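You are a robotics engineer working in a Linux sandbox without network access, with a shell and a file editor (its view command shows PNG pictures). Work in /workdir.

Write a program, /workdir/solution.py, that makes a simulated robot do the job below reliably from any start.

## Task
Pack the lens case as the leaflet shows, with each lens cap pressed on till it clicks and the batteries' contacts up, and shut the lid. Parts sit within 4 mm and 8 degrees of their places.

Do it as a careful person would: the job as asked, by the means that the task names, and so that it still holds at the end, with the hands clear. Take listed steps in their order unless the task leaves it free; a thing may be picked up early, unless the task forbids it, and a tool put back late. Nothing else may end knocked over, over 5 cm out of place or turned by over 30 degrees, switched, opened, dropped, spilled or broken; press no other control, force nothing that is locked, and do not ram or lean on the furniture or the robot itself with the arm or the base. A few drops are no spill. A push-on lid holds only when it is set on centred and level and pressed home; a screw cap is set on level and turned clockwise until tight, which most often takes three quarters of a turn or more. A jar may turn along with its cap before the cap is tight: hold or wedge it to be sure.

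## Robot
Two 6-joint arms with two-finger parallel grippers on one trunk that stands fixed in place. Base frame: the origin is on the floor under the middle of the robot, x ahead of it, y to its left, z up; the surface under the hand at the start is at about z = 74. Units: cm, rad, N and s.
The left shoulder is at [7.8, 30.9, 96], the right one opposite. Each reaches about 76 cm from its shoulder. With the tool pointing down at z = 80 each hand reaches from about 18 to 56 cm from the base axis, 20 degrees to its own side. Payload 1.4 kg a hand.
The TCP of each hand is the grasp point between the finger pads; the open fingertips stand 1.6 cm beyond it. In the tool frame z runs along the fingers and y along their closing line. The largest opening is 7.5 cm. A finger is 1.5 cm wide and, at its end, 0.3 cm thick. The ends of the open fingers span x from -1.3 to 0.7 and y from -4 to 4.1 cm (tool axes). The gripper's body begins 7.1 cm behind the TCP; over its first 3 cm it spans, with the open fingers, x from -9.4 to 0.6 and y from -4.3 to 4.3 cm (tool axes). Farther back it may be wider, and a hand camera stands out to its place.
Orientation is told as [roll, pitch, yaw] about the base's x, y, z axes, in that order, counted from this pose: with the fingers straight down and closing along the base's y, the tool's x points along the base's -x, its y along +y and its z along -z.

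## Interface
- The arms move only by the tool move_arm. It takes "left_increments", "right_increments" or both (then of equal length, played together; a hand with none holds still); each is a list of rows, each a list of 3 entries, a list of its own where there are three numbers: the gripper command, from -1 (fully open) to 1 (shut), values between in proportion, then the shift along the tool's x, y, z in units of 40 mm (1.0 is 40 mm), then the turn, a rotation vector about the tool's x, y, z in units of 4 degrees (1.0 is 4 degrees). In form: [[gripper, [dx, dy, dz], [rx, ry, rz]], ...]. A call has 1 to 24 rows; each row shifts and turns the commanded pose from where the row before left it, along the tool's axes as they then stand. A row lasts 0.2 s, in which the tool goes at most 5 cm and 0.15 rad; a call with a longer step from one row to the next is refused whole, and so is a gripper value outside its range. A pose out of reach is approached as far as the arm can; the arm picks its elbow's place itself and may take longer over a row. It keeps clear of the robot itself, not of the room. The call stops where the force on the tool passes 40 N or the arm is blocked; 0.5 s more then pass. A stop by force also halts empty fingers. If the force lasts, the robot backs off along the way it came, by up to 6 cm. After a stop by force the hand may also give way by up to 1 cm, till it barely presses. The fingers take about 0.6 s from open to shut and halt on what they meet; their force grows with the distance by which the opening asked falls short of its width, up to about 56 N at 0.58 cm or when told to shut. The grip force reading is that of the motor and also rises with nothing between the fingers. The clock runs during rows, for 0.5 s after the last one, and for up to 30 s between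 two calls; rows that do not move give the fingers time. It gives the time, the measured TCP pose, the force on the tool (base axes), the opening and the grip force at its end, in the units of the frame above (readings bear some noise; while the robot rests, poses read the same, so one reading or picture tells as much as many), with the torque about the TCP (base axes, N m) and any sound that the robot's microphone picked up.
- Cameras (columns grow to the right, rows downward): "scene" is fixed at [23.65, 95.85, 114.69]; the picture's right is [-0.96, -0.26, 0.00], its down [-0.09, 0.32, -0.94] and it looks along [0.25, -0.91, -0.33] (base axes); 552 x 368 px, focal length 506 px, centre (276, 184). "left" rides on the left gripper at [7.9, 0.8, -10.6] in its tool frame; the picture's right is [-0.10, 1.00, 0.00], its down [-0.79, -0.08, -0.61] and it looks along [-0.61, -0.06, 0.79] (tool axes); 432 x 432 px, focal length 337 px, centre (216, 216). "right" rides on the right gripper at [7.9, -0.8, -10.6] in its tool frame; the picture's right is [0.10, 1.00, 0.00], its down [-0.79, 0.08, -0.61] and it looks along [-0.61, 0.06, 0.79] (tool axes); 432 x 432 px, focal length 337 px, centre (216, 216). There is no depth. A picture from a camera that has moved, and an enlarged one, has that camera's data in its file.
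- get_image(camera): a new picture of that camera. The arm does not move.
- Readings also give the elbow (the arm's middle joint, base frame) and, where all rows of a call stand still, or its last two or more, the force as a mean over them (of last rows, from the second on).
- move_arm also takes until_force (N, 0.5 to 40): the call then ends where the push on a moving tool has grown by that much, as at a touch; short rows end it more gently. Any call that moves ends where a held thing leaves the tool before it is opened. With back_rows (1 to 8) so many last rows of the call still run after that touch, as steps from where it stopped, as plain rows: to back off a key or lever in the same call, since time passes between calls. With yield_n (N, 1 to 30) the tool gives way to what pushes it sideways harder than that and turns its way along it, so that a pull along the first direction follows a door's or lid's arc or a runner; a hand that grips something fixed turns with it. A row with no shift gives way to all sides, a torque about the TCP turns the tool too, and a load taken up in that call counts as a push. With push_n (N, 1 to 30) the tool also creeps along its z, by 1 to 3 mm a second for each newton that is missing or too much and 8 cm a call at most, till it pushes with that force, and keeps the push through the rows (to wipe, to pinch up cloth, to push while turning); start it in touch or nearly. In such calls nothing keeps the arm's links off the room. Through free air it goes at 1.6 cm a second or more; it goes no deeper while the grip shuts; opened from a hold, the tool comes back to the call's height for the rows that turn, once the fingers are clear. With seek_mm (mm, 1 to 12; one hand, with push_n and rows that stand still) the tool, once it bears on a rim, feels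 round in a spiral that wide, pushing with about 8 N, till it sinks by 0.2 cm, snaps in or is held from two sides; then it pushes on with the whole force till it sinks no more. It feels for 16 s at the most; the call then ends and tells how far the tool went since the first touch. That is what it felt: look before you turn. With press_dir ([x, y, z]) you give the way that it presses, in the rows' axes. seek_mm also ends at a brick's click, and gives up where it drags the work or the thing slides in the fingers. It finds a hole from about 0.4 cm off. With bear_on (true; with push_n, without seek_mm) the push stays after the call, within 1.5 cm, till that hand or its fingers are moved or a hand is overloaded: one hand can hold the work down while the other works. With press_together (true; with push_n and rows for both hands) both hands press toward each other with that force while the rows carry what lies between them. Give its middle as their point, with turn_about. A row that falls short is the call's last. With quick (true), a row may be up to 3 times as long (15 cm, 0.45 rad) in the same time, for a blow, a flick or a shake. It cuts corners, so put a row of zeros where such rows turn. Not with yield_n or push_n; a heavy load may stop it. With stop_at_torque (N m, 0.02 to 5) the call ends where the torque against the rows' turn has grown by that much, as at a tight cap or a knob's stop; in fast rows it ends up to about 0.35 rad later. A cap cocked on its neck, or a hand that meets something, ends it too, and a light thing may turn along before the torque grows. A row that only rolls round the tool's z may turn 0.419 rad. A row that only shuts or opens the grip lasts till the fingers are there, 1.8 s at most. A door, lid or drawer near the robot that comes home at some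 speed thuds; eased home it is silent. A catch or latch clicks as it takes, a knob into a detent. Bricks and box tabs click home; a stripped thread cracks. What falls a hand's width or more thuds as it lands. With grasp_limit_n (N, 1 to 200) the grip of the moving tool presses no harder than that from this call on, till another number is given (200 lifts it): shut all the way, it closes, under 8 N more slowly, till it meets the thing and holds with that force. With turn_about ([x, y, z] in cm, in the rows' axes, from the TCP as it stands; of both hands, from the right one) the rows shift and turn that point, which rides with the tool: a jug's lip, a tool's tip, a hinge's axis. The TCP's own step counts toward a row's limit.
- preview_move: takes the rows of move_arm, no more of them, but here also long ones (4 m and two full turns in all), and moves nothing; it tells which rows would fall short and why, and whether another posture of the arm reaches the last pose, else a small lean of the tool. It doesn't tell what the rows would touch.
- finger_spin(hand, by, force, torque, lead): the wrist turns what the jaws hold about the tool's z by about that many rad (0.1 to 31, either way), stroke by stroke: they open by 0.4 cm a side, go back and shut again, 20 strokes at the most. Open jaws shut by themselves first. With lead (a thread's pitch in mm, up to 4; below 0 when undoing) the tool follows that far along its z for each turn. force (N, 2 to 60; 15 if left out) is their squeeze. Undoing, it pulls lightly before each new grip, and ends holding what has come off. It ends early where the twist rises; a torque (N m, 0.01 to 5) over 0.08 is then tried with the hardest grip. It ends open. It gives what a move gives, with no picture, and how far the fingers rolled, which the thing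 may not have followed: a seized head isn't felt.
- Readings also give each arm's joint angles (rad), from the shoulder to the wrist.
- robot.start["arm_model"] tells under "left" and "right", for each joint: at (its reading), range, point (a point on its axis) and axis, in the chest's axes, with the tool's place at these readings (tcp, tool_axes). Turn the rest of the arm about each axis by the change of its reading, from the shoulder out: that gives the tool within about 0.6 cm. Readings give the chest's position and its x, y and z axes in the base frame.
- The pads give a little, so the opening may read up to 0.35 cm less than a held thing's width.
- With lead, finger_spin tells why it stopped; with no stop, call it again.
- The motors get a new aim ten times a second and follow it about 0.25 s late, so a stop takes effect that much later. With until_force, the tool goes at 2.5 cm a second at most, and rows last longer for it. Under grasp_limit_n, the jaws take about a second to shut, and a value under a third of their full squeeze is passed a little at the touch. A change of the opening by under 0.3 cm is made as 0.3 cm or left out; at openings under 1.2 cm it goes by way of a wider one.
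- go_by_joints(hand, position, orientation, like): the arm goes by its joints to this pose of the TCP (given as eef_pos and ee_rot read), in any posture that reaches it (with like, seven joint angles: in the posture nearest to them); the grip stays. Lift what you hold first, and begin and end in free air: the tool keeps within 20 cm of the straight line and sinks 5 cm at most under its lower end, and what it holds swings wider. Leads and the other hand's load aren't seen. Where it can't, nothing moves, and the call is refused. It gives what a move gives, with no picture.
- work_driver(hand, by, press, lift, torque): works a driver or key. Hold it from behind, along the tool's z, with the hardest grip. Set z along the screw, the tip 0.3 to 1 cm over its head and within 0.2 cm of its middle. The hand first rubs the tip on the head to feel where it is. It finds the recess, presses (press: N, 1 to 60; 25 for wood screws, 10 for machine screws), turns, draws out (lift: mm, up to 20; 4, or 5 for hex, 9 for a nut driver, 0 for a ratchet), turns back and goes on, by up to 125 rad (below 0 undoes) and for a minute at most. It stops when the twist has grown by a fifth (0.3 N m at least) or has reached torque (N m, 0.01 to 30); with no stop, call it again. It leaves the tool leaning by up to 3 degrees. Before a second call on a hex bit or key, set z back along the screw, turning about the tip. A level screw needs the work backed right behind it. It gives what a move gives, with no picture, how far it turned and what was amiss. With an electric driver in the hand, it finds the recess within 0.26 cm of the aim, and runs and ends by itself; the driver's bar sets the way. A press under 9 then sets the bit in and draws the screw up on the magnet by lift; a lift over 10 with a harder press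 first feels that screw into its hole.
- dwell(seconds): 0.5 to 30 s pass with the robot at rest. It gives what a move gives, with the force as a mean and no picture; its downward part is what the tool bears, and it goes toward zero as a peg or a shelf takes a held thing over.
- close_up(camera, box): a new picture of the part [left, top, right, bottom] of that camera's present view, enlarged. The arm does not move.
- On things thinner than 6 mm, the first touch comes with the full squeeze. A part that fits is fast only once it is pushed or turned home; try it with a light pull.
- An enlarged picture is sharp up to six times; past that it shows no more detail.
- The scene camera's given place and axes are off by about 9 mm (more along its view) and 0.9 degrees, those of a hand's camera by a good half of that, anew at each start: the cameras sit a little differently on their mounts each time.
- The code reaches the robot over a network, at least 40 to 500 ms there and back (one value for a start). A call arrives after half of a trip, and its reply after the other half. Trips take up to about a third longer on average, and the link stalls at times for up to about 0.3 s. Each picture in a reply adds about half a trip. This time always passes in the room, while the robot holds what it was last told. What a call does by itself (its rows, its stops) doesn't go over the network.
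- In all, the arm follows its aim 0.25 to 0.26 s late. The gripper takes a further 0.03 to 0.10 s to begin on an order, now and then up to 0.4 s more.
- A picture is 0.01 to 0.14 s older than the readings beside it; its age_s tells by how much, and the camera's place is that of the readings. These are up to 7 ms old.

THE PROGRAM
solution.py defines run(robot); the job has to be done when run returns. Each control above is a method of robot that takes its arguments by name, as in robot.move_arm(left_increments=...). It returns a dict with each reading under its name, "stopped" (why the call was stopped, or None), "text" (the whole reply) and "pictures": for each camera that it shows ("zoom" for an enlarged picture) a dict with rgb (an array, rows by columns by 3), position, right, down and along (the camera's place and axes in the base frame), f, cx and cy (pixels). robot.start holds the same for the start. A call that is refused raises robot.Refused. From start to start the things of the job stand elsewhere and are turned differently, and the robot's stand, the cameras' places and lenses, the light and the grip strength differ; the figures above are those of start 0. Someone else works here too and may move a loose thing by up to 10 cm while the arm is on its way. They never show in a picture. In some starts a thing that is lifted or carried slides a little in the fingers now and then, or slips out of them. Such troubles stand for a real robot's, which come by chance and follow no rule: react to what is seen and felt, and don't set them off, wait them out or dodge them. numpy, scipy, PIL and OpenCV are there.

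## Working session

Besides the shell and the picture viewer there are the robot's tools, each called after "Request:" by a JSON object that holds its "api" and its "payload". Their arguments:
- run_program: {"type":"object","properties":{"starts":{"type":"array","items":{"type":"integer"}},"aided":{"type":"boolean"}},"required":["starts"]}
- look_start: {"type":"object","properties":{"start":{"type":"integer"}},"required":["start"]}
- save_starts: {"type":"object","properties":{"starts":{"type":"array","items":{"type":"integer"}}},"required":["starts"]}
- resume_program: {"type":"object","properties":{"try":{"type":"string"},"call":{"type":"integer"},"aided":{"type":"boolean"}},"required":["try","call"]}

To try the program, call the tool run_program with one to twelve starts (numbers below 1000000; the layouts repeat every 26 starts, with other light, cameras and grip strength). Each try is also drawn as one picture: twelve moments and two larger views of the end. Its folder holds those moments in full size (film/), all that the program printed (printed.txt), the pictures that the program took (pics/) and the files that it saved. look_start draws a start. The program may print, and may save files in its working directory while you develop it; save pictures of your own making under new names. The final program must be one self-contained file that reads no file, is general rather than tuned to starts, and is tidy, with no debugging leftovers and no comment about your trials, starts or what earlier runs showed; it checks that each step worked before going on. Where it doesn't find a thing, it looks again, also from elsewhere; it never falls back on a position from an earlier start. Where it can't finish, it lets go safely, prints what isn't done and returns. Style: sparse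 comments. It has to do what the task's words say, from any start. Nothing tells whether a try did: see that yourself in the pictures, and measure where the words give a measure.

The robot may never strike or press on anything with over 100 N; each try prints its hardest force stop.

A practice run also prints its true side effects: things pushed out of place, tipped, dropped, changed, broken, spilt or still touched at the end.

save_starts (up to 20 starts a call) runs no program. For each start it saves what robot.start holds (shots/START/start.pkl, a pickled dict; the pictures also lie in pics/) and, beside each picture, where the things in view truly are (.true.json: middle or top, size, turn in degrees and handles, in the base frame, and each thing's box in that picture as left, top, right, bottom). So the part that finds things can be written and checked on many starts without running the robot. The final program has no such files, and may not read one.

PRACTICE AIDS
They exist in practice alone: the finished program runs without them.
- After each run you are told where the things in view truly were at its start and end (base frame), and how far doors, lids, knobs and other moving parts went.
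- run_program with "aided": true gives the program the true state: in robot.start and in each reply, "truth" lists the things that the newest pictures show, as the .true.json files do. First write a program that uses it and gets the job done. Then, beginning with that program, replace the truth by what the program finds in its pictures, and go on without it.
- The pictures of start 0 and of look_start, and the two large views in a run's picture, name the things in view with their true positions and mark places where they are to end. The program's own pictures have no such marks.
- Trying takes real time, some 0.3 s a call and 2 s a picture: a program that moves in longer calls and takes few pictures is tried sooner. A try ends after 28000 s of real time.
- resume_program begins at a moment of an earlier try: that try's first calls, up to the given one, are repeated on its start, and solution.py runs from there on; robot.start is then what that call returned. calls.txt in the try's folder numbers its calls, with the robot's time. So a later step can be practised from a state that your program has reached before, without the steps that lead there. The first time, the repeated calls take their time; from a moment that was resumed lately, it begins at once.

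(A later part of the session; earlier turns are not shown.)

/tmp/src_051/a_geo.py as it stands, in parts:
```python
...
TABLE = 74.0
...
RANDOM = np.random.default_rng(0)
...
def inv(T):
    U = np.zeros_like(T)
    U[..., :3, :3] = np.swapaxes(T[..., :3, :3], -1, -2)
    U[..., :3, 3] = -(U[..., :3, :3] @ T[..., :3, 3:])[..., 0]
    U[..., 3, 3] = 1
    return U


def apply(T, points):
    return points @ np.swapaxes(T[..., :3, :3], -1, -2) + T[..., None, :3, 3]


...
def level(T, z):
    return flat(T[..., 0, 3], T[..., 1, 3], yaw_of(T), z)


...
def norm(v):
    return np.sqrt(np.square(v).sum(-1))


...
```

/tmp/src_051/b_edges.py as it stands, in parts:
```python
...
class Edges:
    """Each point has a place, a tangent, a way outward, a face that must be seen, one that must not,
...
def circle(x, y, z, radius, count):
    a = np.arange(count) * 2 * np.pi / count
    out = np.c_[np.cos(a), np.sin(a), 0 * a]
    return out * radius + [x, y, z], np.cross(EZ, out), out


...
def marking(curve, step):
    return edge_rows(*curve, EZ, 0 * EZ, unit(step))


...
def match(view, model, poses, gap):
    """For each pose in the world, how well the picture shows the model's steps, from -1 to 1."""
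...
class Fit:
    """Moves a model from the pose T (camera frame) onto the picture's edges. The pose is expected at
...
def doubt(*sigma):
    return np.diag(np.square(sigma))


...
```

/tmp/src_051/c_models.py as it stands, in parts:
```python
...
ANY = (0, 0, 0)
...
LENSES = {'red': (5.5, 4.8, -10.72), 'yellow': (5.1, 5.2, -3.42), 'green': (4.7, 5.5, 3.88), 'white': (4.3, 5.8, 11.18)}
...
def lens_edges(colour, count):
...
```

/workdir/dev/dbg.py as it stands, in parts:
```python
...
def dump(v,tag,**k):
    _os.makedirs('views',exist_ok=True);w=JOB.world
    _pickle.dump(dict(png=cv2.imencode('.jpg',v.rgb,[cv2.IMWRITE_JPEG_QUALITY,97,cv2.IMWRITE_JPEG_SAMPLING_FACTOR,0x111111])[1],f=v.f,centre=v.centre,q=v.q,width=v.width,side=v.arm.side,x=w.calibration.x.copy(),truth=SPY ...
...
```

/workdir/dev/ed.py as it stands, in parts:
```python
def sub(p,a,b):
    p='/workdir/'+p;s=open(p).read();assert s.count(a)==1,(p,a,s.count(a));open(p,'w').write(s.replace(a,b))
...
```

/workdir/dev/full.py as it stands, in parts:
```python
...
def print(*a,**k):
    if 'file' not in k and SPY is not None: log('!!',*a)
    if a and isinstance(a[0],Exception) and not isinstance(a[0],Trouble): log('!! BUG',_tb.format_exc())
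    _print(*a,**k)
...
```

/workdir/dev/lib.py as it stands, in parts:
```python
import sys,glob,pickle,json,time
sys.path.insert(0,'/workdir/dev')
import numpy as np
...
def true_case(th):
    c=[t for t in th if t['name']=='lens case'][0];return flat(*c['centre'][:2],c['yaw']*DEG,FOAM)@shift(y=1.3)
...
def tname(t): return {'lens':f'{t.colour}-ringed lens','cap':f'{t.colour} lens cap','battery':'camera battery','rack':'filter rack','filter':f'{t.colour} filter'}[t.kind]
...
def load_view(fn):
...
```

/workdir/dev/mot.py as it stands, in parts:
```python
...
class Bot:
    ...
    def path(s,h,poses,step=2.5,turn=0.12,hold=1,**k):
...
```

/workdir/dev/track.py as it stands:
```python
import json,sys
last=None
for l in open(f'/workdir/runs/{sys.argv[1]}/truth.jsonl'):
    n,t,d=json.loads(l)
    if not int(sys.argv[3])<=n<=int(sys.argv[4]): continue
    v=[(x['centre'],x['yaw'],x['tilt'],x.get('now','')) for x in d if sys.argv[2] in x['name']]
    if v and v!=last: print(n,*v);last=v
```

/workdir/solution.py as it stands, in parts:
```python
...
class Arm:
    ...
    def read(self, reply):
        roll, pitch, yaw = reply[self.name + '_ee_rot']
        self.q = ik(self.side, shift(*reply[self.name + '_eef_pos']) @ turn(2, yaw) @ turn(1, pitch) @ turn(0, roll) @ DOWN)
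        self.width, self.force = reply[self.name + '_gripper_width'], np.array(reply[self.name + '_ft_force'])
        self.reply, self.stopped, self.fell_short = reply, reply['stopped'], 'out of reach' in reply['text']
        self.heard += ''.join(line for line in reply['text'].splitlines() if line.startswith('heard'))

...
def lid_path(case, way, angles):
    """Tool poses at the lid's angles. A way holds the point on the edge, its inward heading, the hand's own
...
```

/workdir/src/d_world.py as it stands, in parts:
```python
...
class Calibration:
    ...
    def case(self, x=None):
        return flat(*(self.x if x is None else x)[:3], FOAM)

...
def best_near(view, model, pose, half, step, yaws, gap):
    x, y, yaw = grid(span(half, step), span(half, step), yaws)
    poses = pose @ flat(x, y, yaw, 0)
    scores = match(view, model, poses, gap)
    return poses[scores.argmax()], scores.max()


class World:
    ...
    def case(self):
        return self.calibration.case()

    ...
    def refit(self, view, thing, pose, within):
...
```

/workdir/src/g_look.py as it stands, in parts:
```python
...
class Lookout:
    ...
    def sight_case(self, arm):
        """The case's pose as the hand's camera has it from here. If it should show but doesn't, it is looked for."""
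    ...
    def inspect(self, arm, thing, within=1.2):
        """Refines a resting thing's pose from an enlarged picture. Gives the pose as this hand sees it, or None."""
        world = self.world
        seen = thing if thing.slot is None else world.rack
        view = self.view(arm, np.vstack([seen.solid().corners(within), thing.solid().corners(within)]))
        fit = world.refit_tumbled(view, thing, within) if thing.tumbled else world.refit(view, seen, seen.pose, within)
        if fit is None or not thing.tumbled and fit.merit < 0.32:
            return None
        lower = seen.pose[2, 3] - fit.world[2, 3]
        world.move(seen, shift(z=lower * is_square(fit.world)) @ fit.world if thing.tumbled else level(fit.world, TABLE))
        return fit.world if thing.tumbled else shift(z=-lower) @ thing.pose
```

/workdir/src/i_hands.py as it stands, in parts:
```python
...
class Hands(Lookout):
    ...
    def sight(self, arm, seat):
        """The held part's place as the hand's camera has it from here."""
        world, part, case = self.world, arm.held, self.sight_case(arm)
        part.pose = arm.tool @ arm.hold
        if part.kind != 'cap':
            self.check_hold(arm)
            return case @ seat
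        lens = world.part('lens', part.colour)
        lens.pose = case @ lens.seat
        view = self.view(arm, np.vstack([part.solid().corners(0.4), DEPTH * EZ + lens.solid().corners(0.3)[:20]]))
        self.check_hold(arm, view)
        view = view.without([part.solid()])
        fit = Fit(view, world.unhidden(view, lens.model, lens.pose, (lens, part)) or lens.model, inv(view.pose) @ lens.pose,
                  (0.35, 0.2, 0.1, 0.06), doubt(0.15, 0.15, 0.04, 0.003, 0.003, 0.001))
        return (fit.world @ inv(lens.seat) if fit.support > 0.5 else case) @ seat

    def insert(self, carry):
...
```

```bash
cd /workdir; sed -n 260,301p src/c_models.py; cat > dev/t.py <<'E'
from lib import *
import multiprocessing as mp
def plain(colour,count=64):
    r,h=LENSES[colour][0]/2,LENSES[colour][1]
    m=lens_edges(colour,count);rows=m.rows.copy();rows[:,15:]=0
    return Edges(rows,marking(circle(0,0,h,r-0.68,count),ANY))
def second(w,v,t,pose,within):
    model=plain(t.colour)
    for step in (within/7,within/30):
        pose,_=best_near(v,model,pose,7*step,step,[0],max(step,0.1))
    fit=Fit(v,model,inv(v.pose)@pose,(0.3,0.15,0.08),doubt(0.5,0.5,0.15,0.008,0.008,0.001))
    return fit.support,match(v,model,fit.world[None],0.05)[0],fit.world
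def one(fn):
    try: d,w,v=load_view(fn)
    except Exception as e: return None
    t=d['thing']
    if t is None or t.kind=='rack' or not d['known'] or 'lens case' not in d['known']: return None
    out=[]
    G=w.case@inv(true_case(d['known']['lens case']))
    pose=level(d['pose'],TABLE)
    for l in w.parts[:0]+[p for p in w.parts if p.kind=='lens']:
        if l is not t and RANDOM.random()<0.6: continue
        T=[apply(G,np.array([x['centre']]))[0] for x in d['known'].get(tname(l),[])]
        there=bool(T) and norm(T[0][:2]-pose[:2,3])<1.8
        other=l.pose;l.pose=None;t.pose=None
        f=w.refit(v,l,pose,1.2);s,m,P=second(w,v,l,pose,1.2);l.pose=other
        out.append((fn[14:],l.name,t.name,there,f.merit if f else -1,s,m,norm((f.world-P)[:3,3]) if f else -1))
    return out
F=sorted(glob.glob('/workdir/runs/05*/views/*refit.pkl')+glob.glob('/workdir/runs/04[367]*/views/*refit.pkl')+glob.glob('/workdir/runs/03[479]*/views/*refit.pkl'))
print(len(F))
with mp.Pool(2) as p: R=[x for r in p.map(one,F) if r for x in r]
pickle.dump(R,open('/tmp/R.pkl','wb'))
P=np.array([r[4:] for r in R if r[3]]);N=np.array([r[4:] for r in R if not r[3]])
print(len(P),len(N))
q=[0,1,2,5,10,50,90,99,100]
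print('pos old',np.percentile(P[:,0],q));print('pos new',np.percentile(P[:,1]*P[:,2],q));print('pos diff',np.percentile(P[:,3],q))
print('neg old',np.percentile(N[:,0],q));print('neg new',np.percentile(N[:,1]*N[:,2],q))
for r in R:
    if r[3] and (r[4]<0.4 or r[5]*r[6]<0.55) or not r[3] and (r[4]>0.3 or r[5]*r[6]>0.5): print(*r[:4],np.array(r[4:]))
E
cd dev; time OMP_NUM_THREADS=1 python t.py 2>&1 | tail -70
```

```text
        if self.period:
            return True
        r, h = self.size[0] / 2, self.size[2]
        place, _, out = circle(0, 0, h - 1.6, r, 60) if self.kind == 'lens' else circle(0, 0, h / 2, r / 2, 60)
        near = (unit((inv(pose) @ view.pose)[:3, 3] - place) * out).sum(1) > (0.25 if self.kind == 'lens' else -1)
        logs = view.colours(pose, place[near])
        return has_hue(logs, self.colour, 0.55).sum() >= 0.3 * np.isfinite(logs[:, 0]).sum()

    def painted(self, view, model, fit, within):
        if self.kind not in ('lens', 'cap'):
            return True
        rows = [k for k in fit.index if self.kind == 'cap' or 1 < self.size[2] - model.place[k, 2] < 2.1]
        logs = view.colours(fit.world, (model.place - (0.15 if self.kind == 'lens' else 0.4) * model.out)[rows])
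        return has_hue(logs, self.colour, within).sum() > 0.5 * max(len(rows), 10)


def twins(part):
    """The turns of a part that leave it looking the same, but for those about its own z."""
    return part.middle @ turn(0, np.arange(4 if part.kind == 'filter' else 1) * np.pi / 2) @ inv(part.middle)


def make_parts():
    parts = [Thing('lens', c, (d, d, h), lens_edges(c, 64), lens_edges(c, 20), 0.3) for c, (d, h, _) in LENSES.items()]
    parts += [Thing('cap', c, (d, d, CAP_HEIGHT), cap_edges(c, 64), cap_edges(c, 20), 0.35)
              for c, (d, _, _) in LENSES.items()]
    parts += [Thing('filter', c, (0.8, 5, 5), box_edges((0.8, 5, 5), 0.3), None, 0.2, np.pi) for c in FILTERS]
    return parts + [Thing('battery', '', (3.8, 2.2, 5.2), battery_edges(0.2), battery_edges(0.8), 0.22, np.pi)
                    for _ in POCKETS]


SHEET = turn(0, 63 * DEG) @ shift(y=14.85)


def leaflet_edges():
    """The three pictures of the shut case in the leaflet's lower row."""
    rows = []
    for x, slant, length, width in ((-5.1, -0.25, 8.2, 4.6), (4.9, -0.25, 8.2, 4.6), (15.0, 0, 9.0, 5.4)):
        place, tangent, out = oblong(0, 0, 0, length, width, 2.0)
        T = SHEET @ flat(x, -7.4, slant, 0)
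        R = T[:3, :3].T
        rows.append(edge_rows(apply(T, place), tangent @ R, out @ R, EZ @ R, 0 * EZ, unit((1, -0.4, -0.7))))
    return Edges(*rows)
034_start9/views/0188_refit.pkl yellow lens yellow lens True [0.858 0.772 0.712 0.051]
034_start9/views/0188_refit.pkl green lens yellow lens False [-1.     0.771  0.666 -1.   ]
034_start9/views/0215_refit.pkl red lens red lens True [0.889 0.793 0.609 0.103]
037_start1/views/0087_refit.pkl white lens white lens True [0.576 0.545 0.304 0.476]
037_start1/views/0100_refit.pkl white lens white lens True [0.791 0.841 0.637 0.582]
037_start1/views/0125_refit.pkl white lens white lens True [0.804 0.718 0.709 0.305]
037_start1/views/0138_refit.pkl white lens white lens True [0.649 0.8   0.672 0.095]
037_start1/views/0175_refit.pkl yellow lens red lens False [-1.     0.817  0.74  -1.   ]
037_start1/views/0199_refit.pkl white lens green lens False [-1.     0.738  0.712 -1.   ]
037_start1/views/0311_refit.pkl white lens white lens True [0.582 0.712 0.756 0.072]
046_start10/views/0173_refit.pkl green lens green lens True [0.86  0.734 0.706 0.048]
046_start10/views/0217_refit.pkl green lens yellow lens False [-1.     0.809  0.776 -1.   ]
046_start10/views/0235_refit.pkl red lens yellow lens False [-1.     0.864  0.795 -1.   ]
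050_start49/views/0222_refit.pkl white lens green lens False [-1.     0.789  0.762 -1.   ]
050_start49/views/0278_refit.pkl green lens yellow lens False [-1.     0.694  0.739 -1.   ]
050_start51/views/0089_refit.pkl green lens white lens False [0.457 0.864 0.679 0.376]
050_start51/views/0089_refit.pkl white lens white lens True [0.86  0.818 0.653 0.08 ]
050_start51/views/0131_refit.pkl white lens white lens True [0.715 0.727 0.628 0.974]
050_start51/views/0178_refit.pkl white lens white lens True [0.893 0.726 0.689 0.013]
050_start51/views/0230_refit.pkl green lens yellow lens False [-1.     0.753  0.683 -1.   ]
050_start51/views/0280_refit.pkl red lens yellow lens False [-1.     0.861  0.773 -1.   ]
051_start53/views/0095_refit.pkl white lens white lens True [0.655 0.707 0.66  0.651]
051_start53/views/0101_refit.pkl green lens white lens False [0.565 0.772 0.745 0.272]
051_start53/views/0101_refit.pkl white lens white lens True [0.691 0.62  0.687 0.717]
051_start53/views/0216_refit.pkl white lens white lens True [0.833 0.731 0.701 0.048]
051_start54/views/0110_refit.pkl red lens yellow lens False [-1.     0.799  0.816 -1.   ]
051_start54/views/0110_refit.pkl yellow lens yellow lens True [0.869 0.748 0.715 0.075]
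051_start54/views/0135_refit.pkl green lens white lens False [0.413 0.644 0.614 0.528]
051_start54/views/0158_refit.pkl yellow lens red lens False [-1.     0.739  0.736 -1.   ]
051_start55/views/0159_refit.pkl white lens green lens False [-1.     0.77   0.683 -1.   ]
051_start56/views/0073_refit.pkl green lens green lens True [0.822 0.727 0.686 0.032]
051_start56/views/0122_refit.pkl white lens green lens False [-1.     0.753  0.705 -1.   ]
051_start57/views/0069_refit.pkl yellow lens green lens False [-1.     0.892  0.806 -1.   ]
051_start57/views/0121_refit.pkl yellow lens yellow lens True [0.718 0.734 0.702 0.151]
051_start57/views/0121_refit.pkl green lens yellow lens False [0.138 0.848 0.692 0.439]
051_start57/views/0147_refit.pkl green lens white lens False [0.612 0.775 0.675 0.091]
051_start58/views/0072_refit.pkl green lens green lens True [0.662 0.711 0.763 0.164]
051_start58/views/0169_refit.pkl yellow lens yellow lens True [0.657 0.685 0.712 0.101]
051_start58/views/0194_refit.pkl green lens green lens True [0.619 0.709 0.658 0.072]
051_start58/views/0249_refit.pkl white lens white lens True [0.808 0.793 0.607 0.695]
051_start58/views/0255_refit.pkl green lens white lens False [0.668 0.788 0.69  0.334]
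051_start58/views/0255_refit.pkl white lens white lens True [0.713 0.774 0.624 0.625]
052_start58/views/0072_refit.pkl yellow lens yellow lens True [0.397 0.854 0.901 0.254]
052_start58/views/0075_refit.pkl white lens green lens False [0.327 0.718 0.632 0.858]
052_start58/views/0190_refit.pkl yellow lens yellow lens True [-1.     0.692  0.718 -1.   ]
052_start58/views/0198_refit.pkl yellow lens yellow lens True [0.335 0.764 0.799 0.137]
052_start58/views/0201_refit.pkl green lens green lens True [0.672 0.678 0.699 0.26 ]
052_start58/views/0227_refit.pkl white lens white lens True [0.738 0.788 0.615 0.613]
052_start58/views/0251_refit.pkl red lens yellow lens False [-1.     0.877  0.859 -1.   ]
052_start58/views/0251_refit.pkl yellow lens yellow lens True [0.263 0.689 0.732 0.07 ]
052_start58/views/0259_refit.pkl yellow lens yellow lens True [0.498 0.705 0.709 0.078]
052_start58/views/0262_refit.pkl yellow lens yellow lens True [0.397 0.726 0.729 0.053]
052_start59/views/0162_refit.pkl red lens yellow lens False [-1.     0.822  0.78  -1.   ]
052_start59/views/0162_refit.pkl yellow lens yellow lens True [0.329 0.899 0.847 0.321]
052_start59/views/0173_refit.pkl yellow lens yellow lens True [0.387 0.772 0.879 0.144]
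052_start59/views/0202_refit.pkl red lens yellow lens False [-1.     0.823  0.775 -1.   ]
052_start59/views/0202_refit.pkl yellow lens yellow lens True [0.269 0.856 0.824 0.403]
052_start59/views/0220_refit.pkl white lens white lens True [0.876 0.761 0.681 0.06 ]
052_start62/views/0372_refit.pkl yellow lens green lens False [-1.     0.844  0.729 -1.   ]
052_start63/views/0081_refit.pkl green lens yellow lens False [-1.     0.741  0.699 -1.   ]
052_start63/views/0133_refit.pkl white lens white lens True [0.885 0.743 0.704 0.344]
052_start63/views/0158_refit.pkl green lens green lens True [0.697 0.724 0.75  0.182]
052_start63/views/0191_refit.pkl yellow lens yellow lens True [0.753 0.759 0.723 0.022]
052_start64/views/0070_refit.pkl green lens yellow lens False [-1.     0.851  0.822 -1.   ]
052_start64/views/0098_refit.pkl white lens green lens False [-1.     0.75   0.673 -1.   ]
052_start64/views/0116_refit.pkl yellow lens green lens False [-1.     0.792  0.668 -1.   ]
052_start64/views/0218_refit.pkl green lens white lens False [0.496 0.687 0.609 0.356]
052_start65/views/0071_refit.pkl yellow lens yellow lens True [0.873 0.721 0.714 0.264]
052_start65/views/0123_refit.pkl green lens green lens True [0.847 0.649 0.718 0.071]
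052_start65/views/0148_refit.pkl green lens white lens False [0.577 0.687 0.629 0.639]
real	1m5.297s
user	2m1.266s
sys	0m6.191s
```

```bash
cd /workdir; cat > /tmp/e.py <<'E'
import sys; sys.path.insert(0,'/workdir/dev')
from ed import sub,between
sub('src/g_look.py',"fit.merit < 0.32:","fit.merit < (0.2 if thing.kind == 'lens' else 0.32):")
sub('src/i_hands.py',"""            self.sight_case(arm)
            tools = lid_path(world.case, way, angles)
""","")
E
python /tmp/e.py; cat > dev/undef.py <<'E'
import builtins,symtable
src=open('/workdir/solution.py').read()
top=symtable.symtable(src,'s','exec');g={s.get_name() for s in top.get_symbols() if s.is_assigned() or s.is_imported() or s.is_namespace()}|set(dir(builtins))
def walk(t):
    for s in t.get_symbols():
        if s.is_global() and s.is_referenced() and s.get_name() not in g: print('undefined',s.get_name(),t.get_name())
    for c in t.get_children(): walk(c)
walk(top)
E
bash dev/b.sh; python dev/undef.py
```

```text
2678 lines
```

Request:
{"api": "run_program", "payload": {"starts": [78,60,61,66,67,68,69,70,71,72,73,76], "aided": true}}

```text
start 78: the program ran to its end; ended at 1398 s after 637 calls; force stops 0; side effects: none; picture: runs/053_start78/film.png
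truly, at the start (base frame, cm): lens case middle [34.4, -3.1, 75.9], turned -90.0 degrees; red-ringed lens middle [36.9, 20.3, 76.4], turned 43.0 degrees; yellow-ringed lens middle [46.4, 35.8, 76.6], turned 146.0 degrees; green-ringed lens middle [58.6, 9.1, 76.7], turned 87.0 degrees; white-ringed lens middle [35.4, 31.4, 76.9], turned 76.0 degrees; orange filter middle [53.9, 16.2, 77.1], turned -80.0 degrees; blue filter middle [52.5, 24.5, 77.1], turned -80.0 degrees; grey filter middle [53.2, 20.4, 77.1], turned -80.0 degrees; camera battery middle [30.3, -32.7, 76.6], turned 4.0 degrees; camera battery middle [36.5, -28.0, 76.6], turned -14.0 degrees; red lens cap middle [30.6, -43.9, 74.7], turned -62.0 degrees; green lens cap middle [45.1, -40.7, 74.7], turned -172.0 degrees; white lens cap middle [59.1, -17.1, 74.7], turned 5.0 degrees; lens case lid middle [50.3, -3.0, 85.5], turned to 108.0 degrees (shut 0.0, open 108.0); filter rack middle [53.2, 20.4, 75.0], turned -80.0 degrees
truly, at the end (base frame, cm): lens case middle [33.2, -2.2, 75.9], turned -94.0 degrees; red-ringed lens middle [27.3, 35.7, 76.4], turned -17.0 degrees; yellow-ringed lens middle [34.9, 35.6, 76.6], turned 89.0 degrees; green-ringed lens middle [32.4, 26.2, 76.7], turned 77.0 degrees; white-ringed lens middle [35.3, -37.1, 76.9], turned 7.0 degrees; orange filter middle [53.9, 16.2, 77.1], turned -80.0 degrees; blue filter middle [52.5, 24.5, 77.1], turned -80.0 degrees; grey filter middle [53.2, 20.4, 77.1], turned -80.0 degrees; camera battery middle [30.3, -32.7, 76.6], turned 4.0 degrees; camera battery middle [36.5, -28.0, 76.6], turned -14.0 degrees; red lens cap middle [30.6, -43.9, 74.7], turned -62.0 degrees; yellow lens cap middle [49.3, -28.8, 74.7], turned -153.0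 degrees; green lens cap middle [45.1, -40.7, 74.7], turned -172.0 degrees; white lens cap middle [59.1, -17.1, 74.7], turned 5.0 degrees
truly, parts that move: lens case lid turns from 0 (shut) to 108 (open) degrees: 108 at the start, -0 to 108 on the way, -0 at the end
the yellow cap is not where it was thought to be
the right hand met something
the case was not found
the case was not found
the green lens has slipped out
the case was not found
the case was not found
the yellow lens has slipped out
the case was not found
the case was not found
the left hand met something
the white lens is not where it was thought to be
the case was not found
the case was not found
the case was not found
the case was not found
the case was not found
Not done: pack the red lens, pack the yellow lens, pack the green lens, pack the white lens, pack the red cap, pack the yellow cap, pack the green cap, pack the white cap, pack the orange filter, pack the blue filter, pack the grey filter, pack the battery, pack the battery, shut the lid

start 60: the program ran to its end; ended at 3941 s after 1727 calls; force stops 0; side effects: none; picture: runs/053_start60/film.png
truly, at the start (base frame, cm): lens case middle [59.4, 3.4, 75.9], turned -5.0 degrees; red-ringed lens middle [31.4, 15.7, 76.4], turned -158.0 degrees; yellow-ringed lens middle [46.4, 49.8, 76.6], turned -121.0 degrees; green-ringed lens middle [33.9, 25.7, 76.7], turned -17.0 degrees; white-ringed lens middle [36.7, 34.6, 76.9], turned -147.0 degrees; orange filter middle [50.5, 25.1, 77.1], turned -107.0 degrees; blue filter middle [53.0, 33.1, 77.1], turned -107.0 degrees; grey filter middle [51.7, 29.1, 77.1], turned -107.0 degrees; camera battery middle [46.3, -29.7, 76.6], turned 165.0 degrees; camera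 battery middle [40.8, -20.2, 76.6], turned -10.0 degrees; red lens cap middle [33.7, -10.3, 74.7], turned -172.0 degrees; yellow lens cap middle [54.9, -22.6, 74.7], turned 157.0 degrees; green lens cap middle [32.5, 1.8, 74.7], turned 11.0 degrees; white lens cap middle [59.4, -12.7, 74.7], turned 127.0 degrees; filter rack middle [51.7, 29.1, 75.0], turned -107.0 degrees; lens case lid middle [60.8, 19.2, 85.5], turned to 107.7 degrees (shut 0.0, open 108.0)
truly, at the end (base frame, cm): lens case middle [58.9, 2.8, 75.9], turned -5.0 degrees; red-ringed lens middle [31.4, 15.7, 76.4], turned -158.0 degrees; yellow-ringed lens middle [46.4, 49.8, 76.6], turned -121.0 degrees; green-ringed lens middle [33.9, 25.7, 76.7], turned -17.0 degrees; white-ringed lens middle [36.7, 34.6, 76.9], turned -147.0 degrees; orange filter middle [50.5, 25.1, 77.1], turned -107.0 degrees; blue filter middle [53.0, 33.1, 77.1], turned -107.0 degrees; grey filter middle [51.7, 29.1, 77.1], turned -107.0 degrees; camera battery middle [46.3, -29.7, 76.6], turned 165.0 degrees; camera battery middle [40.8, -20.2, 76.6], turned -10.0 degrees; red lens cap middle [33.7, -10.3, 74.7], turned -172.0 degrees; yellow lens cap middle [54.9, -22.6, 74.7], turned 157.0 degrees; green lens cap middle [32.5, 1.8, 74.7], turned 11.0 degrees; white lens cap middle [36.3, -28.6, 74.7], turned 99.0 degrees
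truly, parts that move: lens case lid turns from 0 (shut) to 108 (open) degrees: 107.7 at the start, 107.7 to 108 on the way, 108 at the end
the red cap has moved
the green cap is not where it was thought to be
Not done: pack the red lens, pack the yellow lens, pack the green lens, pack the white lens, pack the red cap, pack the yellow cap, pack the green cap, pack the white cap, pack the orange filter, pack the blue filter, pack the grey filter, pack the battery, pack the battery, shut the lid

start 61: the program ran to its end; ended at 1199 s after 615 calls; force stops 0; side effects: none; picture: runs/053_start61/film.png
truly, at the start (base frame, cm): lens case middle [43.5, -7.8, 75.9], turned -174.0 degrees; red-ringed lens middle [44.9, 19.7, 76.4], turned 67.0 degrees; yellow-ringed lens middle [41.3, 28.6, 76.6], turned 88.0 degrees; green-ringed lens middle [45.7, 10.9, 76.7], turned -89.0 degrees; white-ringed lens middle [62.0, 18.0, 76.9], turned 27.0 degrees; orange filter middle [58.5, 30.4, 77.1], turned -66.0 degrees; blue filter middle [55.0, 38.1, 77.1], turned -66.0 degrees; grey filter middle [56.8, 34.3, 77.1], turned -66.0 degrees; camera battery middle [33.8, -39.6, 76.6], turned 102.0 degrees; camera battery middle [40.8, -38.7, 76.6], turned 98.0 degrees; red lens cap middle [65.5, -33.1, 74.7], turned 123.0 degrees; green lens cap middle [54.9, -30.9, 74.7], turned 112.0 degrees; white lens cap middle [32.3, -23.9, 74.7], turned 114.0 degrees; lens case lid middle [45.1, -23.6, 85.5], turned to 108.0 degrees (shut 0.0, open 108.0); filter rack middle [56.8, 34.3, 75.0], turned -66.0 degrees
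truly, at the end (base frame, cm): lens case middle [43.5, -7.8, 75.9], turned -174.0 degrees; red-ringed lens middle [54.6, -12.1, 77.2], turned 19.0 degrees; orange filter middle [54.8, -4.1, 77.3], turned 6.0 degrees; blue filter middle [50.8, -4.6, 77.3], turned -174.0 degrees; camera battery middle [39.8, -5.5, 77.4], turned 6.0 degrees; red lens cap middle [54.6, -12.1, 79.2], turned 75.0 degrees
truly, parts that move: lens case lid turns from 0 (shut) to 108 (open) degrees: 108 at the start, -0 to 108 on the way, -0 at the end
The case is packed and shut.

start 66: the program ran to its end; ended at 824 s after 429 calls; force stops 0; side effects: none; picture: runs/053_start66/film.png
truly, at the start (base frame, cm): lens case middle [33.9, 4.1, 75.9], turned -51.0 degrees; red-ringed lens middle [25.9, 27.8, 76.4], turned -177.0 degrees; yellow-ringed lens middle [32.1, 49.8, 76.6], turned -94.0 degrees; green-ringed lens middle [38.3, 37.0, 76.7], turned 173.0 degrees; white-ringed lens middle [29.0, 42.0, 76.9], turned 99.0 degrees; orange filter middle [48.0, 31.4, 77.1], turned -86.0 degrees; blue filter middle [47.3, 39.7, 77.1], turned -86.0 degrees; grey filter middle [47.6, 35.5, 77.1], turned -86.0 degrees; camera battery middle [30.7, -19.8, 76.6], turned -146.0 degrees; camera battery middle [54.7, -23.0, 76.6], turned -32.0 degrees; red lens cap middle [46.8, -31.5, 74.7], turned 135.0 degrees; yellow lens cap middle [34.4, -28.8, 74.7], turned -26.0 degrees; green lens cap middle [25.9, -28.9, 74.7], turned -87.0 degrees; white lens cap middle [61.1, -2.6, 74.7], turned 122.0 degrees; lens case lid middle [46.3, 14.1, 85.5], turned to 108.0 degrees (shut 0.0, open 108.0); filter rack middle [47.6, 35.5, 75.0], turned -86.0 degrees
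truly, at the end (base frame, cm): lens case middle [33.9, 4.1, 75.9], turned -51.0 degrees; camera battery middle [38.4, -5.7, 77.4], turned -51.0 degrees; filter rack middle [47.6, 35.5, 75.0], turned -86.0 degrees
truly, parts that move: lens case lid turns from 0 (shut) to 108 (open) degrees: 108 at the start, -0 to 108 on the way, -0 at the end
the white lens is not where it was thought to be
The case is packed and shut.

start 67: the program ran to its end; ended at 795 s after 391 calls; force stops 0; side effects: none; picture: runs/053_start67/film.png
truly, at the start (base frame, cm): lens case middle [45.9, -0.2, 75.9], turned -34.0 degrees; red-ringed lens middle [43.3, 24.3, 76.4], turned -71.0 degrees; yellow-ringed lens middle [32.2, 31.9, 76.6], turned -169.0 degrees; green-ringed lens middle [34.2, 22.9, 76.7], turned 111.0 degrees; white-ringed lens middle [48.7, 42.3, 76.9], turned 171.0 degrees; orange filter middle [53.9, 26.1, 77.1], turned -81.0 degrees; blue filter middle [52.5, 34.4, 77.1], turned -81.0 degrees; grey filter middle [53.2, 30.2, 77.1], turned -81.0 degrees; camera battery middle [42.2, -21.0, 76.6], turned 6.0 degrees; camera battery middle [30.1, -24.2, 76.6], turned 28.0 degrees; red lens cap middle [50.6, -33.8, 74.7], turned 57.0 degrees; yellow lens cap middle [60.6, -28.7, 74.7], turned 50.0 degrees; green lens cap middle [35.7, -33.3, 74.7], turned 114.0 degrees; white lens cap middle [49.5, -25.4, 74.7], turned -72.0 degrees; lens case lid middle [54.7, 12.9, 85.5], turned to 108.0 degrees (shut 0.0, open 108.0); filter rack middle [53.2, 30.2, 75.0], turned -81.0 degrees
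truly, at the end (base frame, cm): lens case middle [45.9, -0.2, 75.9], turned -34.0 degrees; camera battery middle [52.9, -8.1, 77.4], turned 146.0 degrees
truly, parts that move: lens case lid turns from 0 (shut) to 108 (open) degrees: 108 at the start, -0 to 108 on the way, -0 at the end
The case is packed and shut.

start 68: the program ran to its end; ended at 991 s after 446 calls; force stops 0; side effects: none; picture: runs/053_start68/film.png
truly, at the start (base frame, cm): lens case middle [38.8, -2.3, 75.9], turned -104.0 degrees; red-ringed lens middle [27.8, 24.4, 76.4], turned 178.0 degrees; yellow-ringed lens middle [35.0, 34.2, 76.6], turned -160.0 degrees; green-ringed lens middle [25.9, 35.7, 76.7], turned 19.0 degrees; white-ringed lens middle [39.0, 20.0, 76.9], turned 9.0 degrees; orange filter middle [43.6, 27.4, 77.1], turned -92.0 degrees; blue filter middle [43.9, 35.8, 77.1], turned -92.0 degrees; grey filter middle [43.8, 31.6, 77.1], turned -92.0 degrees; camera battery middle [35.6, -24.8, 76.6], turned -180.0 degrees; camera battery middle [61.6, -28.3, 76.6], turned 155.0 degrees; red lens cap middle [68.6, -30.8, 74.7], turned -11.0 degrees; yellow lens cap middle [54.6, -30.7, 74.7], turned 176.0 degrees; green lens cap middle [29.3, -41.4, 74.7], turned -11.0 degrees; white lens cap middle [26.0, -28.7, 74.7], turned -28.0 degrees; lens case lid middle [54.2, -6.2, 85.5], turned to 108.0 degrees (shut 0.0, open 108.0); filter rack middle [43.8, 31.6, 75.0], turned -92.0 degrees
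truly, at the end (base frame, cm): lens case middle [38.8, -2.3, 75.9], turned -104.0 degrees; red-ringed lens middle [46.8, 6.8, 77.2], turned 128.0 degrees; yellow-ringed lens middle [44.8, -0.4, 77.4], turned 59.0 degrees; green-ringed lens middle [43.2, -7.6, 77.5], turned -157.0 degrees; white-ringed lens middle [41.5, -14.5, 77.7], turned -24.0 degrees; orange filter middle [39.0, 9.4, 77.3], turned -104.0 degrees; blue filter middle [38.2, 5.5, 77.3], turned -104.0 degrees; grey filter middle [37.2, 1.6, 77.3], turned -104.0 degrees; camera battery middle [33.6, -11.7, 77.4], turned -104.0 degrees; camera battery middle [66.1, -31.4, 75.1], turned 51.0 degrees; red lens cap middle [46.8, 6.8, 79.2], turned -25.0 degrees; yellow lens cap middle [44.8, -0.4, 79.6], turned -126.0 degrees; green lens cap middle [43.2, -7.6, 79.9], turned 101.0 degrees; white lens cap middle [41.5, -14.5, 80.2], turned 101.0 degrees; filter rack middle [43.8, 31.6, 75.0], turned -92.0 degrees
truly, parts that move: lens case lid turns from 0 (shut) to 108 (open) degrees: 108 at the start, 108 to 108 on the way, 108 at the end
the battery has slipped out
the next step is out of reach
the next step is out of reach
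the next step is out of reach
the next step is out of reach
the next step is out of reach
the next step is out of reach
the next step is out of reach
Not done: pack the battery, shut the lid

start 69: the program ran to its end; ended at 1163 s after 591 calls; force stops 0; side effects: none; picture: runs/053_start69/film.png
truly, at the start (base frame, cm): lens case middle [47.9, 6.6, 75.9], turned 13.0 degrees; red-ringed lens middle [52.5, 51.3, 76.4], turned 87.0 degrees; yellow-ringed lens middle [32.0, 38.6, 76.6], turned 73.0 degrees; green-ringed lens middle [42.3, 24.0, 76.7], turned -1.0 degrees; white-ringed lens middle [48.6, 41.7, 76.9], turned 18.0 degrees; orange filter middle [58.6, 30.0, 77.1], turned -81.0 degrees; blue filter middle [57.3, 38.3, 77.1], turned -81.0 degrees; grey filter middle [58.0, 34.1, 77.1], turned -81.0 degrees; camera battery middle [55.3, -16.4, 76.6], turned -127.0 degrees; camera battery middle [48.9, -13.0, 76.6], turned -147.0 degrees; red lens cap middle [56.0, -27.4, 74.7], turned -2.0 degrees; yellow lens cap middle [39.9, -13.6, 74.7], turned -59.0 degrees; green lens cap middle [45.4, -26.4, 74.7], turned -27.0 degrees; white lens cap middle [33.5, -23.3, 74.7], turned -110.0 degrees; lens case lid middle [44.4, 22.1, 85.5], turned to 108.0 degrees (shut 0.0, open 108.0); filter rack middle [58.0, 34.1, 75.0], turned -81.0 degrees
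truly, at the end (base frame, cm): lens case middle [47.5, 3.4, 75.9], turned 6.0 degrees; orange filter middle [36.3, -0.3, 77.3], turned -174.0 degrees; blue filter middle [40.3, 0.1, 77.3], turned -174.0 degrees; grey filter middle [44.2, 0.5, 77.3], turned -174.0 degrees; camera battery middle [58.1, 1.8, 77.4], turned -174.0 degrees; camera battery middle [51.3, 1.0, 77.4], turned -175.0 degrees; red lens cap middle [36.3, 7.7, 79.2], turned -15.0 degrees; yellow lens cap middle [43.5, 8.5, 79.6], turned -72.0 degrees
truly, parts that move: lens case lid turns from 0 (shut) to 108 (open) degrees: 108 at the start, -0 to 108 on the way, -0 at the end
the white cap is not where it was thought to be
the white cap is not where it was thought to be
The case is packed and shut.

start 70: the program ran to its end; ended at 923 s after 505 calls; force stops 0; side effects: none; picture: runs/053_start70/film.png
truly, at the start (base frame, cm): lens case middle [44.7, -8.2, 75.9], turned 180.0 degrees; red-ringed lens middle [38.6, 24.4, 76.4], turned -122.0 degrees; yellow-ringed lens middle [41.8, 13.1, 76.6], turned -30.0 degrees; green-ringed lens middle [67.9, -0.6, 76.7], turned 40.0 degrees; white-ringed lens middle [53.8, 29.4, 76.9], turned -4.0 degrees; orange filter middle [55.7, 14.3, 77.1], turned -86.0 degrees; blue filter middle [55.1, 22.7, 77.1], turned -86.0 degrees; grey filter middle [55.4, 18.5, 77.1], turned -86.0 degrees; camera battery middle [29.0, -25.8, 76.6], turned -120.0 degrees; red lens cap middle [32.3, -37.6, 74.7], turned 64.0 degrees; yellow lens cap middle [65.9, -48.7, 74.7], turned 176.0 degrees; green lens cap middle [48.2, -40.2, 74.7], turned -167.0 degrees; lens case lid middle [44.7, -24.0, 85.5], turned to 108.0 degrees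 (shut 0.0, open 108.0); filter rack middle [55.4, 18.5, 75.0], turned -86.0 degrees
truly, at the end (base frame, cm): lens case middle [44.7, -8.2, 75.9], turned 180.0 degrees; red-ringed lens middle [55.3, -13.7, 77.2], turned -176.0 degrees; orange filter middle [56.3, -5.6, 77.3], turned 0.0 degrees; blue filter middle [52.3, -5.7, 77.3], turned -1.0 degrees; camera battery middle [41.3, -5.4, 77.4], turned 180.0 degrees; red lens cap middle [55.3, -13.7, 79.2], turned 100.0 degrees
truly, parts that move: lens case lid turns from 0 (shut) to 108 (open) degrees: 108 at the start, -0 to 108 on the way, -0 at the end
The case is packed and shut.

start 71: the program ran to its end; ended at 880 s after 458 calls; force stops 0; side effects: none; picture: runs/053_start71/film.png
truly, at the start (base frame, cm): lens case middle [39.1, -1.7, 75.9], turned -96.0 degrees; red-ringed lens middle [40.5, 24.0, 76.4], turned -159.0 degrees; yellow-ringed lens middle [32.1, 24.3, 76.6], turned 109.0 degrees; green-ringed lens middle [48.8, 27.5, 76.7], turned -178.0 degrees; white-ringed lens middle [58.4, 38.4, 76.9], turned -144.0 degrees; orange filter middle [57.6, 21.8, 77.1], turned -97.0 degrees; blue filter middle [58.6, 30.1, 77.1], turned -97.0 degrees; grey filter middle [58.1, 26.0, 77.1], turned -97.0 degrees; camera battery middle [36.0, -22.4, 76.6], turned 58.0 degrees; camera battery middle [38.8, -31.6, 76.6], turned -41.0 degrees; yellow lens cap middle [50.7, -27.0, 74.7], turned 14.0 degrees; green lens cap middle [36.2, -38.8, 74.7], turned -105.0 degrees; filter rack middle [58.1, 26.0, 75.0], turned -97.0 degrees
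truly, at the end (base frame, cm): lens case middle [39.1, -1.8, 75.9], turned -96.0 degrees; red-ringed lens middle [45.7, 8.2, 77.2], turned 125.0 degrees; yellow-ringed lens middle [44.8, 1.0, 77.4], turned 49.0 degrees; green-ringed lens middle [44.1, -6.3, 77.5], turned 121.0 degrees; white-ringed lens middle [43.3, -13.5, 77.7], turned 155.0 degrees; orange filter middle [37.9, 9.9, 77.3], turned -96.0 degrees; blue filter middle [37.5, 5.9, 77.3], turned -96.0 degrees; grey filter middle [37.0, 1.9, 77.3], turned -96.0 degrees; camera battery middle [35.2, -11.6, 77.4], turned 84.0 degrees; red lens cap middle [45.7, 8.2, 79.2], turned -109.0 degrees; yellow lens cap middle [44.8, 1.0, 79.6], turned 98.0 degrees; green lens cap middle [44.1, -6.3, 79.9], turned 32.0 degrees; white lens cap middle [43.3, -13.5, 80.2], turned 68.0 degrees
truly, parts that move: lens case lid turns from 0 (shut) to 108 (open) degrees: 108 at the start, -0 to 108 on the way, -0 at the end
The case is packed and shut.

start 72: the program ran to its end; ended at 830 s after 457 calls; force stops 0; side effects: none; picture: runs/053_start72/film.png
truly, at the start (base frame, cm): lens case middle [58.8, -6.1, 75.9], turned -17.0 degrees; red-ringed lens middle [42.6, 21.3, 76.4], turned 71.0 degrees; yellow-ringed lens middle [57.5, 42.1, 76.6], turned 55.0 degrees; green-ringed lens middle [35.4, 29.7, 76.7], turned 165.0 degrees; white-ringed lens middle [36.6, 40.4, 76.9], turned -1.0 degrees; orange filter middle [55.6, 21.0, 77.1], turned -93.0 degrees; blue filter middle [56.1, 29.4, 77.1], turned -93.0 degrees; grey filter middle [55.9, 25.2, 77.1], turned -93.0 degrees; camera battery middle [55.6, -30.9, 76.6], turned 13.0 degrees; camera battery middle [37.3,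 -21.1, 76.6], turned 116.0 degrees; red lens cap middle [37.4, -28.8, 74.7], turned 12.0 degrees; yellow lens cap middle [60.4, -37.9, 74.7], turned 96.0 degrees; green lens cap middle [44.9, -37.9, 74.7], turned 117.0 degrees; white lens cap middle [45.9, -28.1, 74.7], turned 36.0 degrees; lens case lid middle [63.5, 9.0, 85.5], turned to 108.0 degrees (shut 0.0, open 108.0); filter rack middle [55.9, 25.2, 75.0], turned -93.0 degrees
truly, at the end (base frame, cm): lens case middle [55.1, -4.4, 75.9], turned -17.0 degrees; camera battery middle [57.7, -8.0, 77.4], turned -17.0 degrees; camera battery middle [64.2, -10.0, 77.4], turned 163.0 degrees
truly, parts that move: lens case lid turns from 0 (shut) to 108 (open) degrees: 108 at the start, -0 to 108 on the way, -0 at the end
The case is packed and shut.

start 73: the program ran to its end; ended at 1055 s after 502 calls; force stops 0; side effects: none; picture: runs/053_start73/film.png
truly, at the start (base frame, cm): lens case middle [46.0, 0.4, 75.9], turned -77.0 degrees; red-ringed lens middle [39.7, 25.0, 76.4], turned -169.0 degrees; yellow-ringed lens middle [27.2, 15.2, 76.6], turned 140.0 degrees; green-ringed lens middle [48.1, 32.1, 76.7], turned -166.0 degrees; white-ringed lens middle [32.0, 29.1, 76.9], turned -151.0 degrees; orange filter middle [57.4, 28.3, 77.1], turned -92.0 degrees; blue filter middle [57.7, 36.7, 77.1], turned -92.0 degrees; grey filter middle [57.6, 32.5, 77.1], turned -92.0 degrees; camera battery middle [32.4, -26.6, 76.6], turned 109.0 degrees; camera battery middle [30.9, -34.9, 76.6], turned 39.0 degrees; red lens cap middle [47.7, -29.3, 74.7], turned -60.0 degrees; yellow lens cap middle [56.7, -35.7, 74.7], turned -118.0 degrees; green lens cap middle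 [39.0, -26.5, 74.7], turned 36.0 degrees; lens case lid middle [61.5, 3.9, 85.5], turned to 108.0 degrees (shut 0.0, open 108.0); filter rack middle [57.6, 32.5, 75.0], turned -92.0 degrees
truly, at the end (base frame, cm): lens case middle [43.4, 1.5, 75.9], turned -86.0 degrees; camera battery middle [40.9, -2.2, 77.4], turned 94.0 degrees
truly, parts that move: lens case lid turns from 0 (shut) to 108 (open) degrees: 108 at the start, -0 to 108 on the way, -0 at the end
the yellow lens is not where it was thought to be
the yellow cap is not where it was thought to be
The case is packed and shut.

start 76: the program ran to its end; ended at 989 s after 499 calls; force stops 0; side effects: none; picture: runs/053_start76/film.png
truly, at the start (base frame, cm): lens case middle [35.9, -2.4, 75.9], turned -84.0 degrees; red-ringed lens middle [34.4, 40.3, 76.4], turned -127.0 degrees; yellow-ringed lens middle [29.7, 32.0, 76.6], turned 171.0 degrees; green-ringed lens middle [44.1, 46.6, 76.7], turned 139.0 degrees; white-ringed lens middle [25.1, 21.3, 76.9], turned -176.0 degrees; orange filter middle [50.5, 21.1, 77.1], turned -69.0 degrees; blue filter middle [47.5, 28.9, 77.1], turned -69.0 degrees; grey filter middle [49.0, 25.0, 77.1], turned -69.0 degrees; camera battery middle [45.7, -33.9, 76.6], turned 131.0 degrees; camera battery middle [39.7, -26.7, 76.6], turned -119.0 degrees; yellow lens cap middle [64.6, 7.1, 74.7], turned -84.0 degrees; green lens cap middle [36.4, -46.0, 74.7], turned -163.0 degrees; white lens cap middle [32.1, -38.4, 74.7], turned 38.0 degrees; lens case lid middle [51.7, -0.8, 85.5], turned to 108.0 degrees (shut 0.0, open 108.0); filter rack middle [49.0, 25.0, 75.0], turned -69.0 degrees
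truly, at the end (base frame, cm): lens case middle [33.9, -1.5, 75.9], turned -91.0 degrees; red-ringed lens middle [39.5, 9.1, 77.2], turned 124.0 degrees; green-ringed lens middle [39.3, -5.6, 77.5], turned 44.0 degrees; white-ringed lens middle [39.3, -12.7, 77.7], turned 151.0 degrees; orange filter middle [31.5, 10.0, 77.3], turned -90.0 degrees; blue filter middle [31.6, 6.1, 77.3], turned -91.0 degrees; grey filter middle [31.5, 2.0, 77.3], turned -90.0 degrees; camera battery middle [31.1, -4.9, 77.4], turned -91.0 degrees; red lens cap middle [39.5, 9.1, 79.2], turned 100.0 degrees; yellow lens cap middle [39.5, 2.0, 79.6], turned -66.0 degrees; green lens cap middle [39.3, -5.6, 79.9], turned -55.0 degrees; white lens cap middle [39.3, -12.7, 80.2], turned 145.0 degrees
truly, parts that move: lens case lid turns from 0 (shut) to 108 (open) degrees: 108 at the start, -0 to 108 on the way, -0 at the end
the yellow lens is not where it was thought to be
the yellow lens has slipped out
The case is packed and shut.
```

```bash
cd /workdir; cd dev; python chk.py 053; cd ..; sed -n 1,42p runs/053_start78/log.txt | cut -c1-190; python dev/track.py 053_start78 'lid' 0 200
```

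```text
053_start60 max xy,z,yaw,tilt [49.6  5.5 78.   0. ] lid 108.0 case moved 0.8 0 ['red lens [18.48  0.8   0.    0.  ]', 'yellow lens [42.32  0.8   0.    0.  ]', 'green lens [34.3   0.85  0.    0.  ]', 'white lens [43.46  0.8   0.    0.  ]', 'red cap [24.61  4.5   0.    0.  ]', 'yellow cap [31.2  4.9  0.   0. ]', 'green cap [31.35  5.2   0.    0.  ]', 'white cap [49.6  5.5  0.   0. ]', 'orange filter [24.01  0.2  78.    0.  ]', 'blue filter [32.19  0.2  78.    0.  ]', 'grey filter [28.7  0.2 78.   0. ]', 'battery unseen', 'battery unseen']
053_start61 max xy,z,yaw,tilt [0.14 0.05 0.   0.  ] lid -0.0 case moved 0.0 0 []
053_start66 max xy,z,yaw,tilt [0.16 0.05 0.   0.  ] lid -0.0 case moved 0.0 0 []
053_start67 max xy,z,yaw,tilt [0.22 0.05 1.   0.  ] lid -0.0 case moved 0.0 0 []
053_start68 max xy,z,yaw,tilt [0.2  0.05 0.   0.  ] lid 108.0 case moved 0.0 0 ['battery unseen']
053_start69 max xy,z,yaw,tilt [0.09 0.05 1.   0.  ] lid -0.0 case moved 3.2 -7 []
053_start70 max xy,z,yaw,tilt [0.16 0.05 1.   0.  ] lid -0.0 case moved 0.0 0 []
053_start71 max xy,z,yaw,tilt [0.21 0.05 0.   0.  ] lid -0.0 case moved 0.1 0 []
053_start72 max xy,z,yaw,tilt [0.16 0.05 0.   0.  ] lid -0.0 case moved 4.1 0 []
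053_start73 max xy,z,yaw,tilt [0.15 0.05 1.   0.  ] lid -0.0 case moved 2.7 -9 []
053_start76 max xy,z,yaw,tilt [0.18 0.05 1.   0.  ] lid -0.0 case moved 2.1 -7 []
053_start78 max xy,z,yaw,tilt [52.76  5.5  14.    0.  ] lid -0.0 case moved 1.5 -4 ['red lens [30.14  0.8   0.    0.  ]', 'yellow lens [35.   0.8  0.   0. ]', 'green lens [33.2   0.85  0.    0.  ]', 'white lens [23.51  0.8   0.    0.  ]', 'red cap [52.76  4.5   0.    0.  ]', 'yellow cap [31.39  4.9   0.    0.  ]', 'green cap [34.89  5.2   0.    0.  ]', 'white cap [21.46  5.5   0.    0.  ]', 'orange filter [23.39  0.2  14.    0.  ]', 'blue filter [28.55  0.2  14.    0.  ]', 'grey filter [29.22  0.2  14.    0.  ]', 'battery unseen', 'battery unseen']
[70 135s]   refit green lens m0.71 s0.85 moved [-0.06 -0.33  0.16]
[74 141s]   refit red cap m0.87 s0.95 moved [ 0.16 -0.07 -0.21]
[78 148s]   search True [] leaflet True
[78 148s]   table [ 20.   -46.63  60.97  38.51] cal [ 0.07  0.55 -0.24  1.98  0.18 -1.7   0.22  0.2  -0.2   0.13  0.11  0.   -0.28 -0.35  0.87 -0.27  0.07  0.08 -0.1   1.28 -0.4   1.25  0.  
 -0.24  0.08  0.15]
[78 148s] MOVE drag right [10.3 -4. ] [-0.71  0.71] 3 from [35.47 -3.09] -90 to [34.48 -1.47] -96
[96 181s]   case [34.29 -2.16] -94 (array([34.6 , -2.29]), -94)
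[96 181s] MOVE lid right 60 0.8 [ 13.   -17.6    1.57   0.     0.    -0.6    0.58  -1.57]
[109 209s]   lid 61.3 [61.0]
[109 209s] MOVE yellow cap right tilt 16 16 lean 0 0 cost 4.0 from [53.36 -6.59] err 0.36 aside [ 50.45 -28.96]
[112 217s]   refit yellow cap m0.98 s1.00 moved [-0.11 -0.19  0.13]
[128 238s] !! the yellow cap is not where it was thought to be
[128 238s] RECOVER
[131 244s] TEXT heard: thud
[132 245s] !! the right hand met something
[132 245s] RECOVER
[141 257s]   refit yellow cap m0.92 s0.97 moved [0.03 0.18 0.11]
[141 257s]   search True [] leaflet True
[141 257s]   search True [] leaflet True
[141 257s] MOVE yellow cap right tilt 24 24 lean 0 0 cost 4.1 from [ 59.61 -10.43] err 0.07 aside [ 48.96 -28.6 ]
[144 265s]   refit yellow cap m0.99 s1.00 moved [ 0.1  -0.06  0.14]
[149 272s]   hold s1.00 n48 w4.98 shift [-0.02  0.   -0.04] turn [-0.2  -0.36  0.09]
[151 277s]   hold s1.00 n48 w4.98 shift [-0.04  0.   -0.  ] turn [-0.26 -0.65  0.12]
[158 288s]   refit yellow cap m0.94 s0.95 moved [ 0.05 -0.05 -0.03]
[158 288s] MOVE green lens left tilt 24 24 lean 0 0 cost 4.6 from [58.51  9.04] err 0.29 aside [43.14 28.2 ]
[162 298s]   refit green lens m0.75 s0.90 moved [-0.07 -0.04  0.17]
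[167 305s]   hold s0.86 n66 w3.98 shift [-0.04 -0.02  0.06] turn [-0.25 -1.22  0.12]
[170 312s]   hold s0.87 n67 w3.98 shift [-0.02 -0.02  0.03] turn [-0.16 -1.11  0.08]
[176 321s]   refit green lens m0.66 s0.85 moved [-0.05  0.1  -0.03]
[176 321s] MOVE lid right 108 0.8 [ 13.   -17.6    1.57   0.     0.    -0.6    0.58  -1.57]
[188 348s]   lid 108.0 [-0.0]
[188 348s] MOVE yellow lens left tilt 0 0 lean 0 0 cost 1.0 from [46.32 35.96] err 0.23 SEAT
[192 356s]   refit yellow lens m0.85 s0.95 moved [-0.13 -0.11  0.1 ]
[197 363s]   hold s1.00 n67 w4.4 shift [ 0.02 -0.01  0.01] turn [-0.01 -0.19  0.  ]
[199 369s]   case unseen, shown 114 sight_case
[202 374s]   case unseen, shown 228 find_case
[205 383s]   case unseen, shown 242 find_case
[205 383s]   case unseen, shown 141 search_case
[205 383s]   case unseen, shown 172 search_case
[205 383s]   case unseen, shown 187 search_case
[208 393s]   case unseen, shown 254 find_case
[208 393s]   case unseen, shown 141 search_caseTraceback (most recent call last):
  File "/workdir/dev/track.py", line 6, in <module>
    v=[(x['centre'],x['yaw'],x['tilt'],x.get('now','')) for x in d if sys.argv[2] in x['name']]
                    ~^^^^^^^
KeyError: 'yaw'
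```

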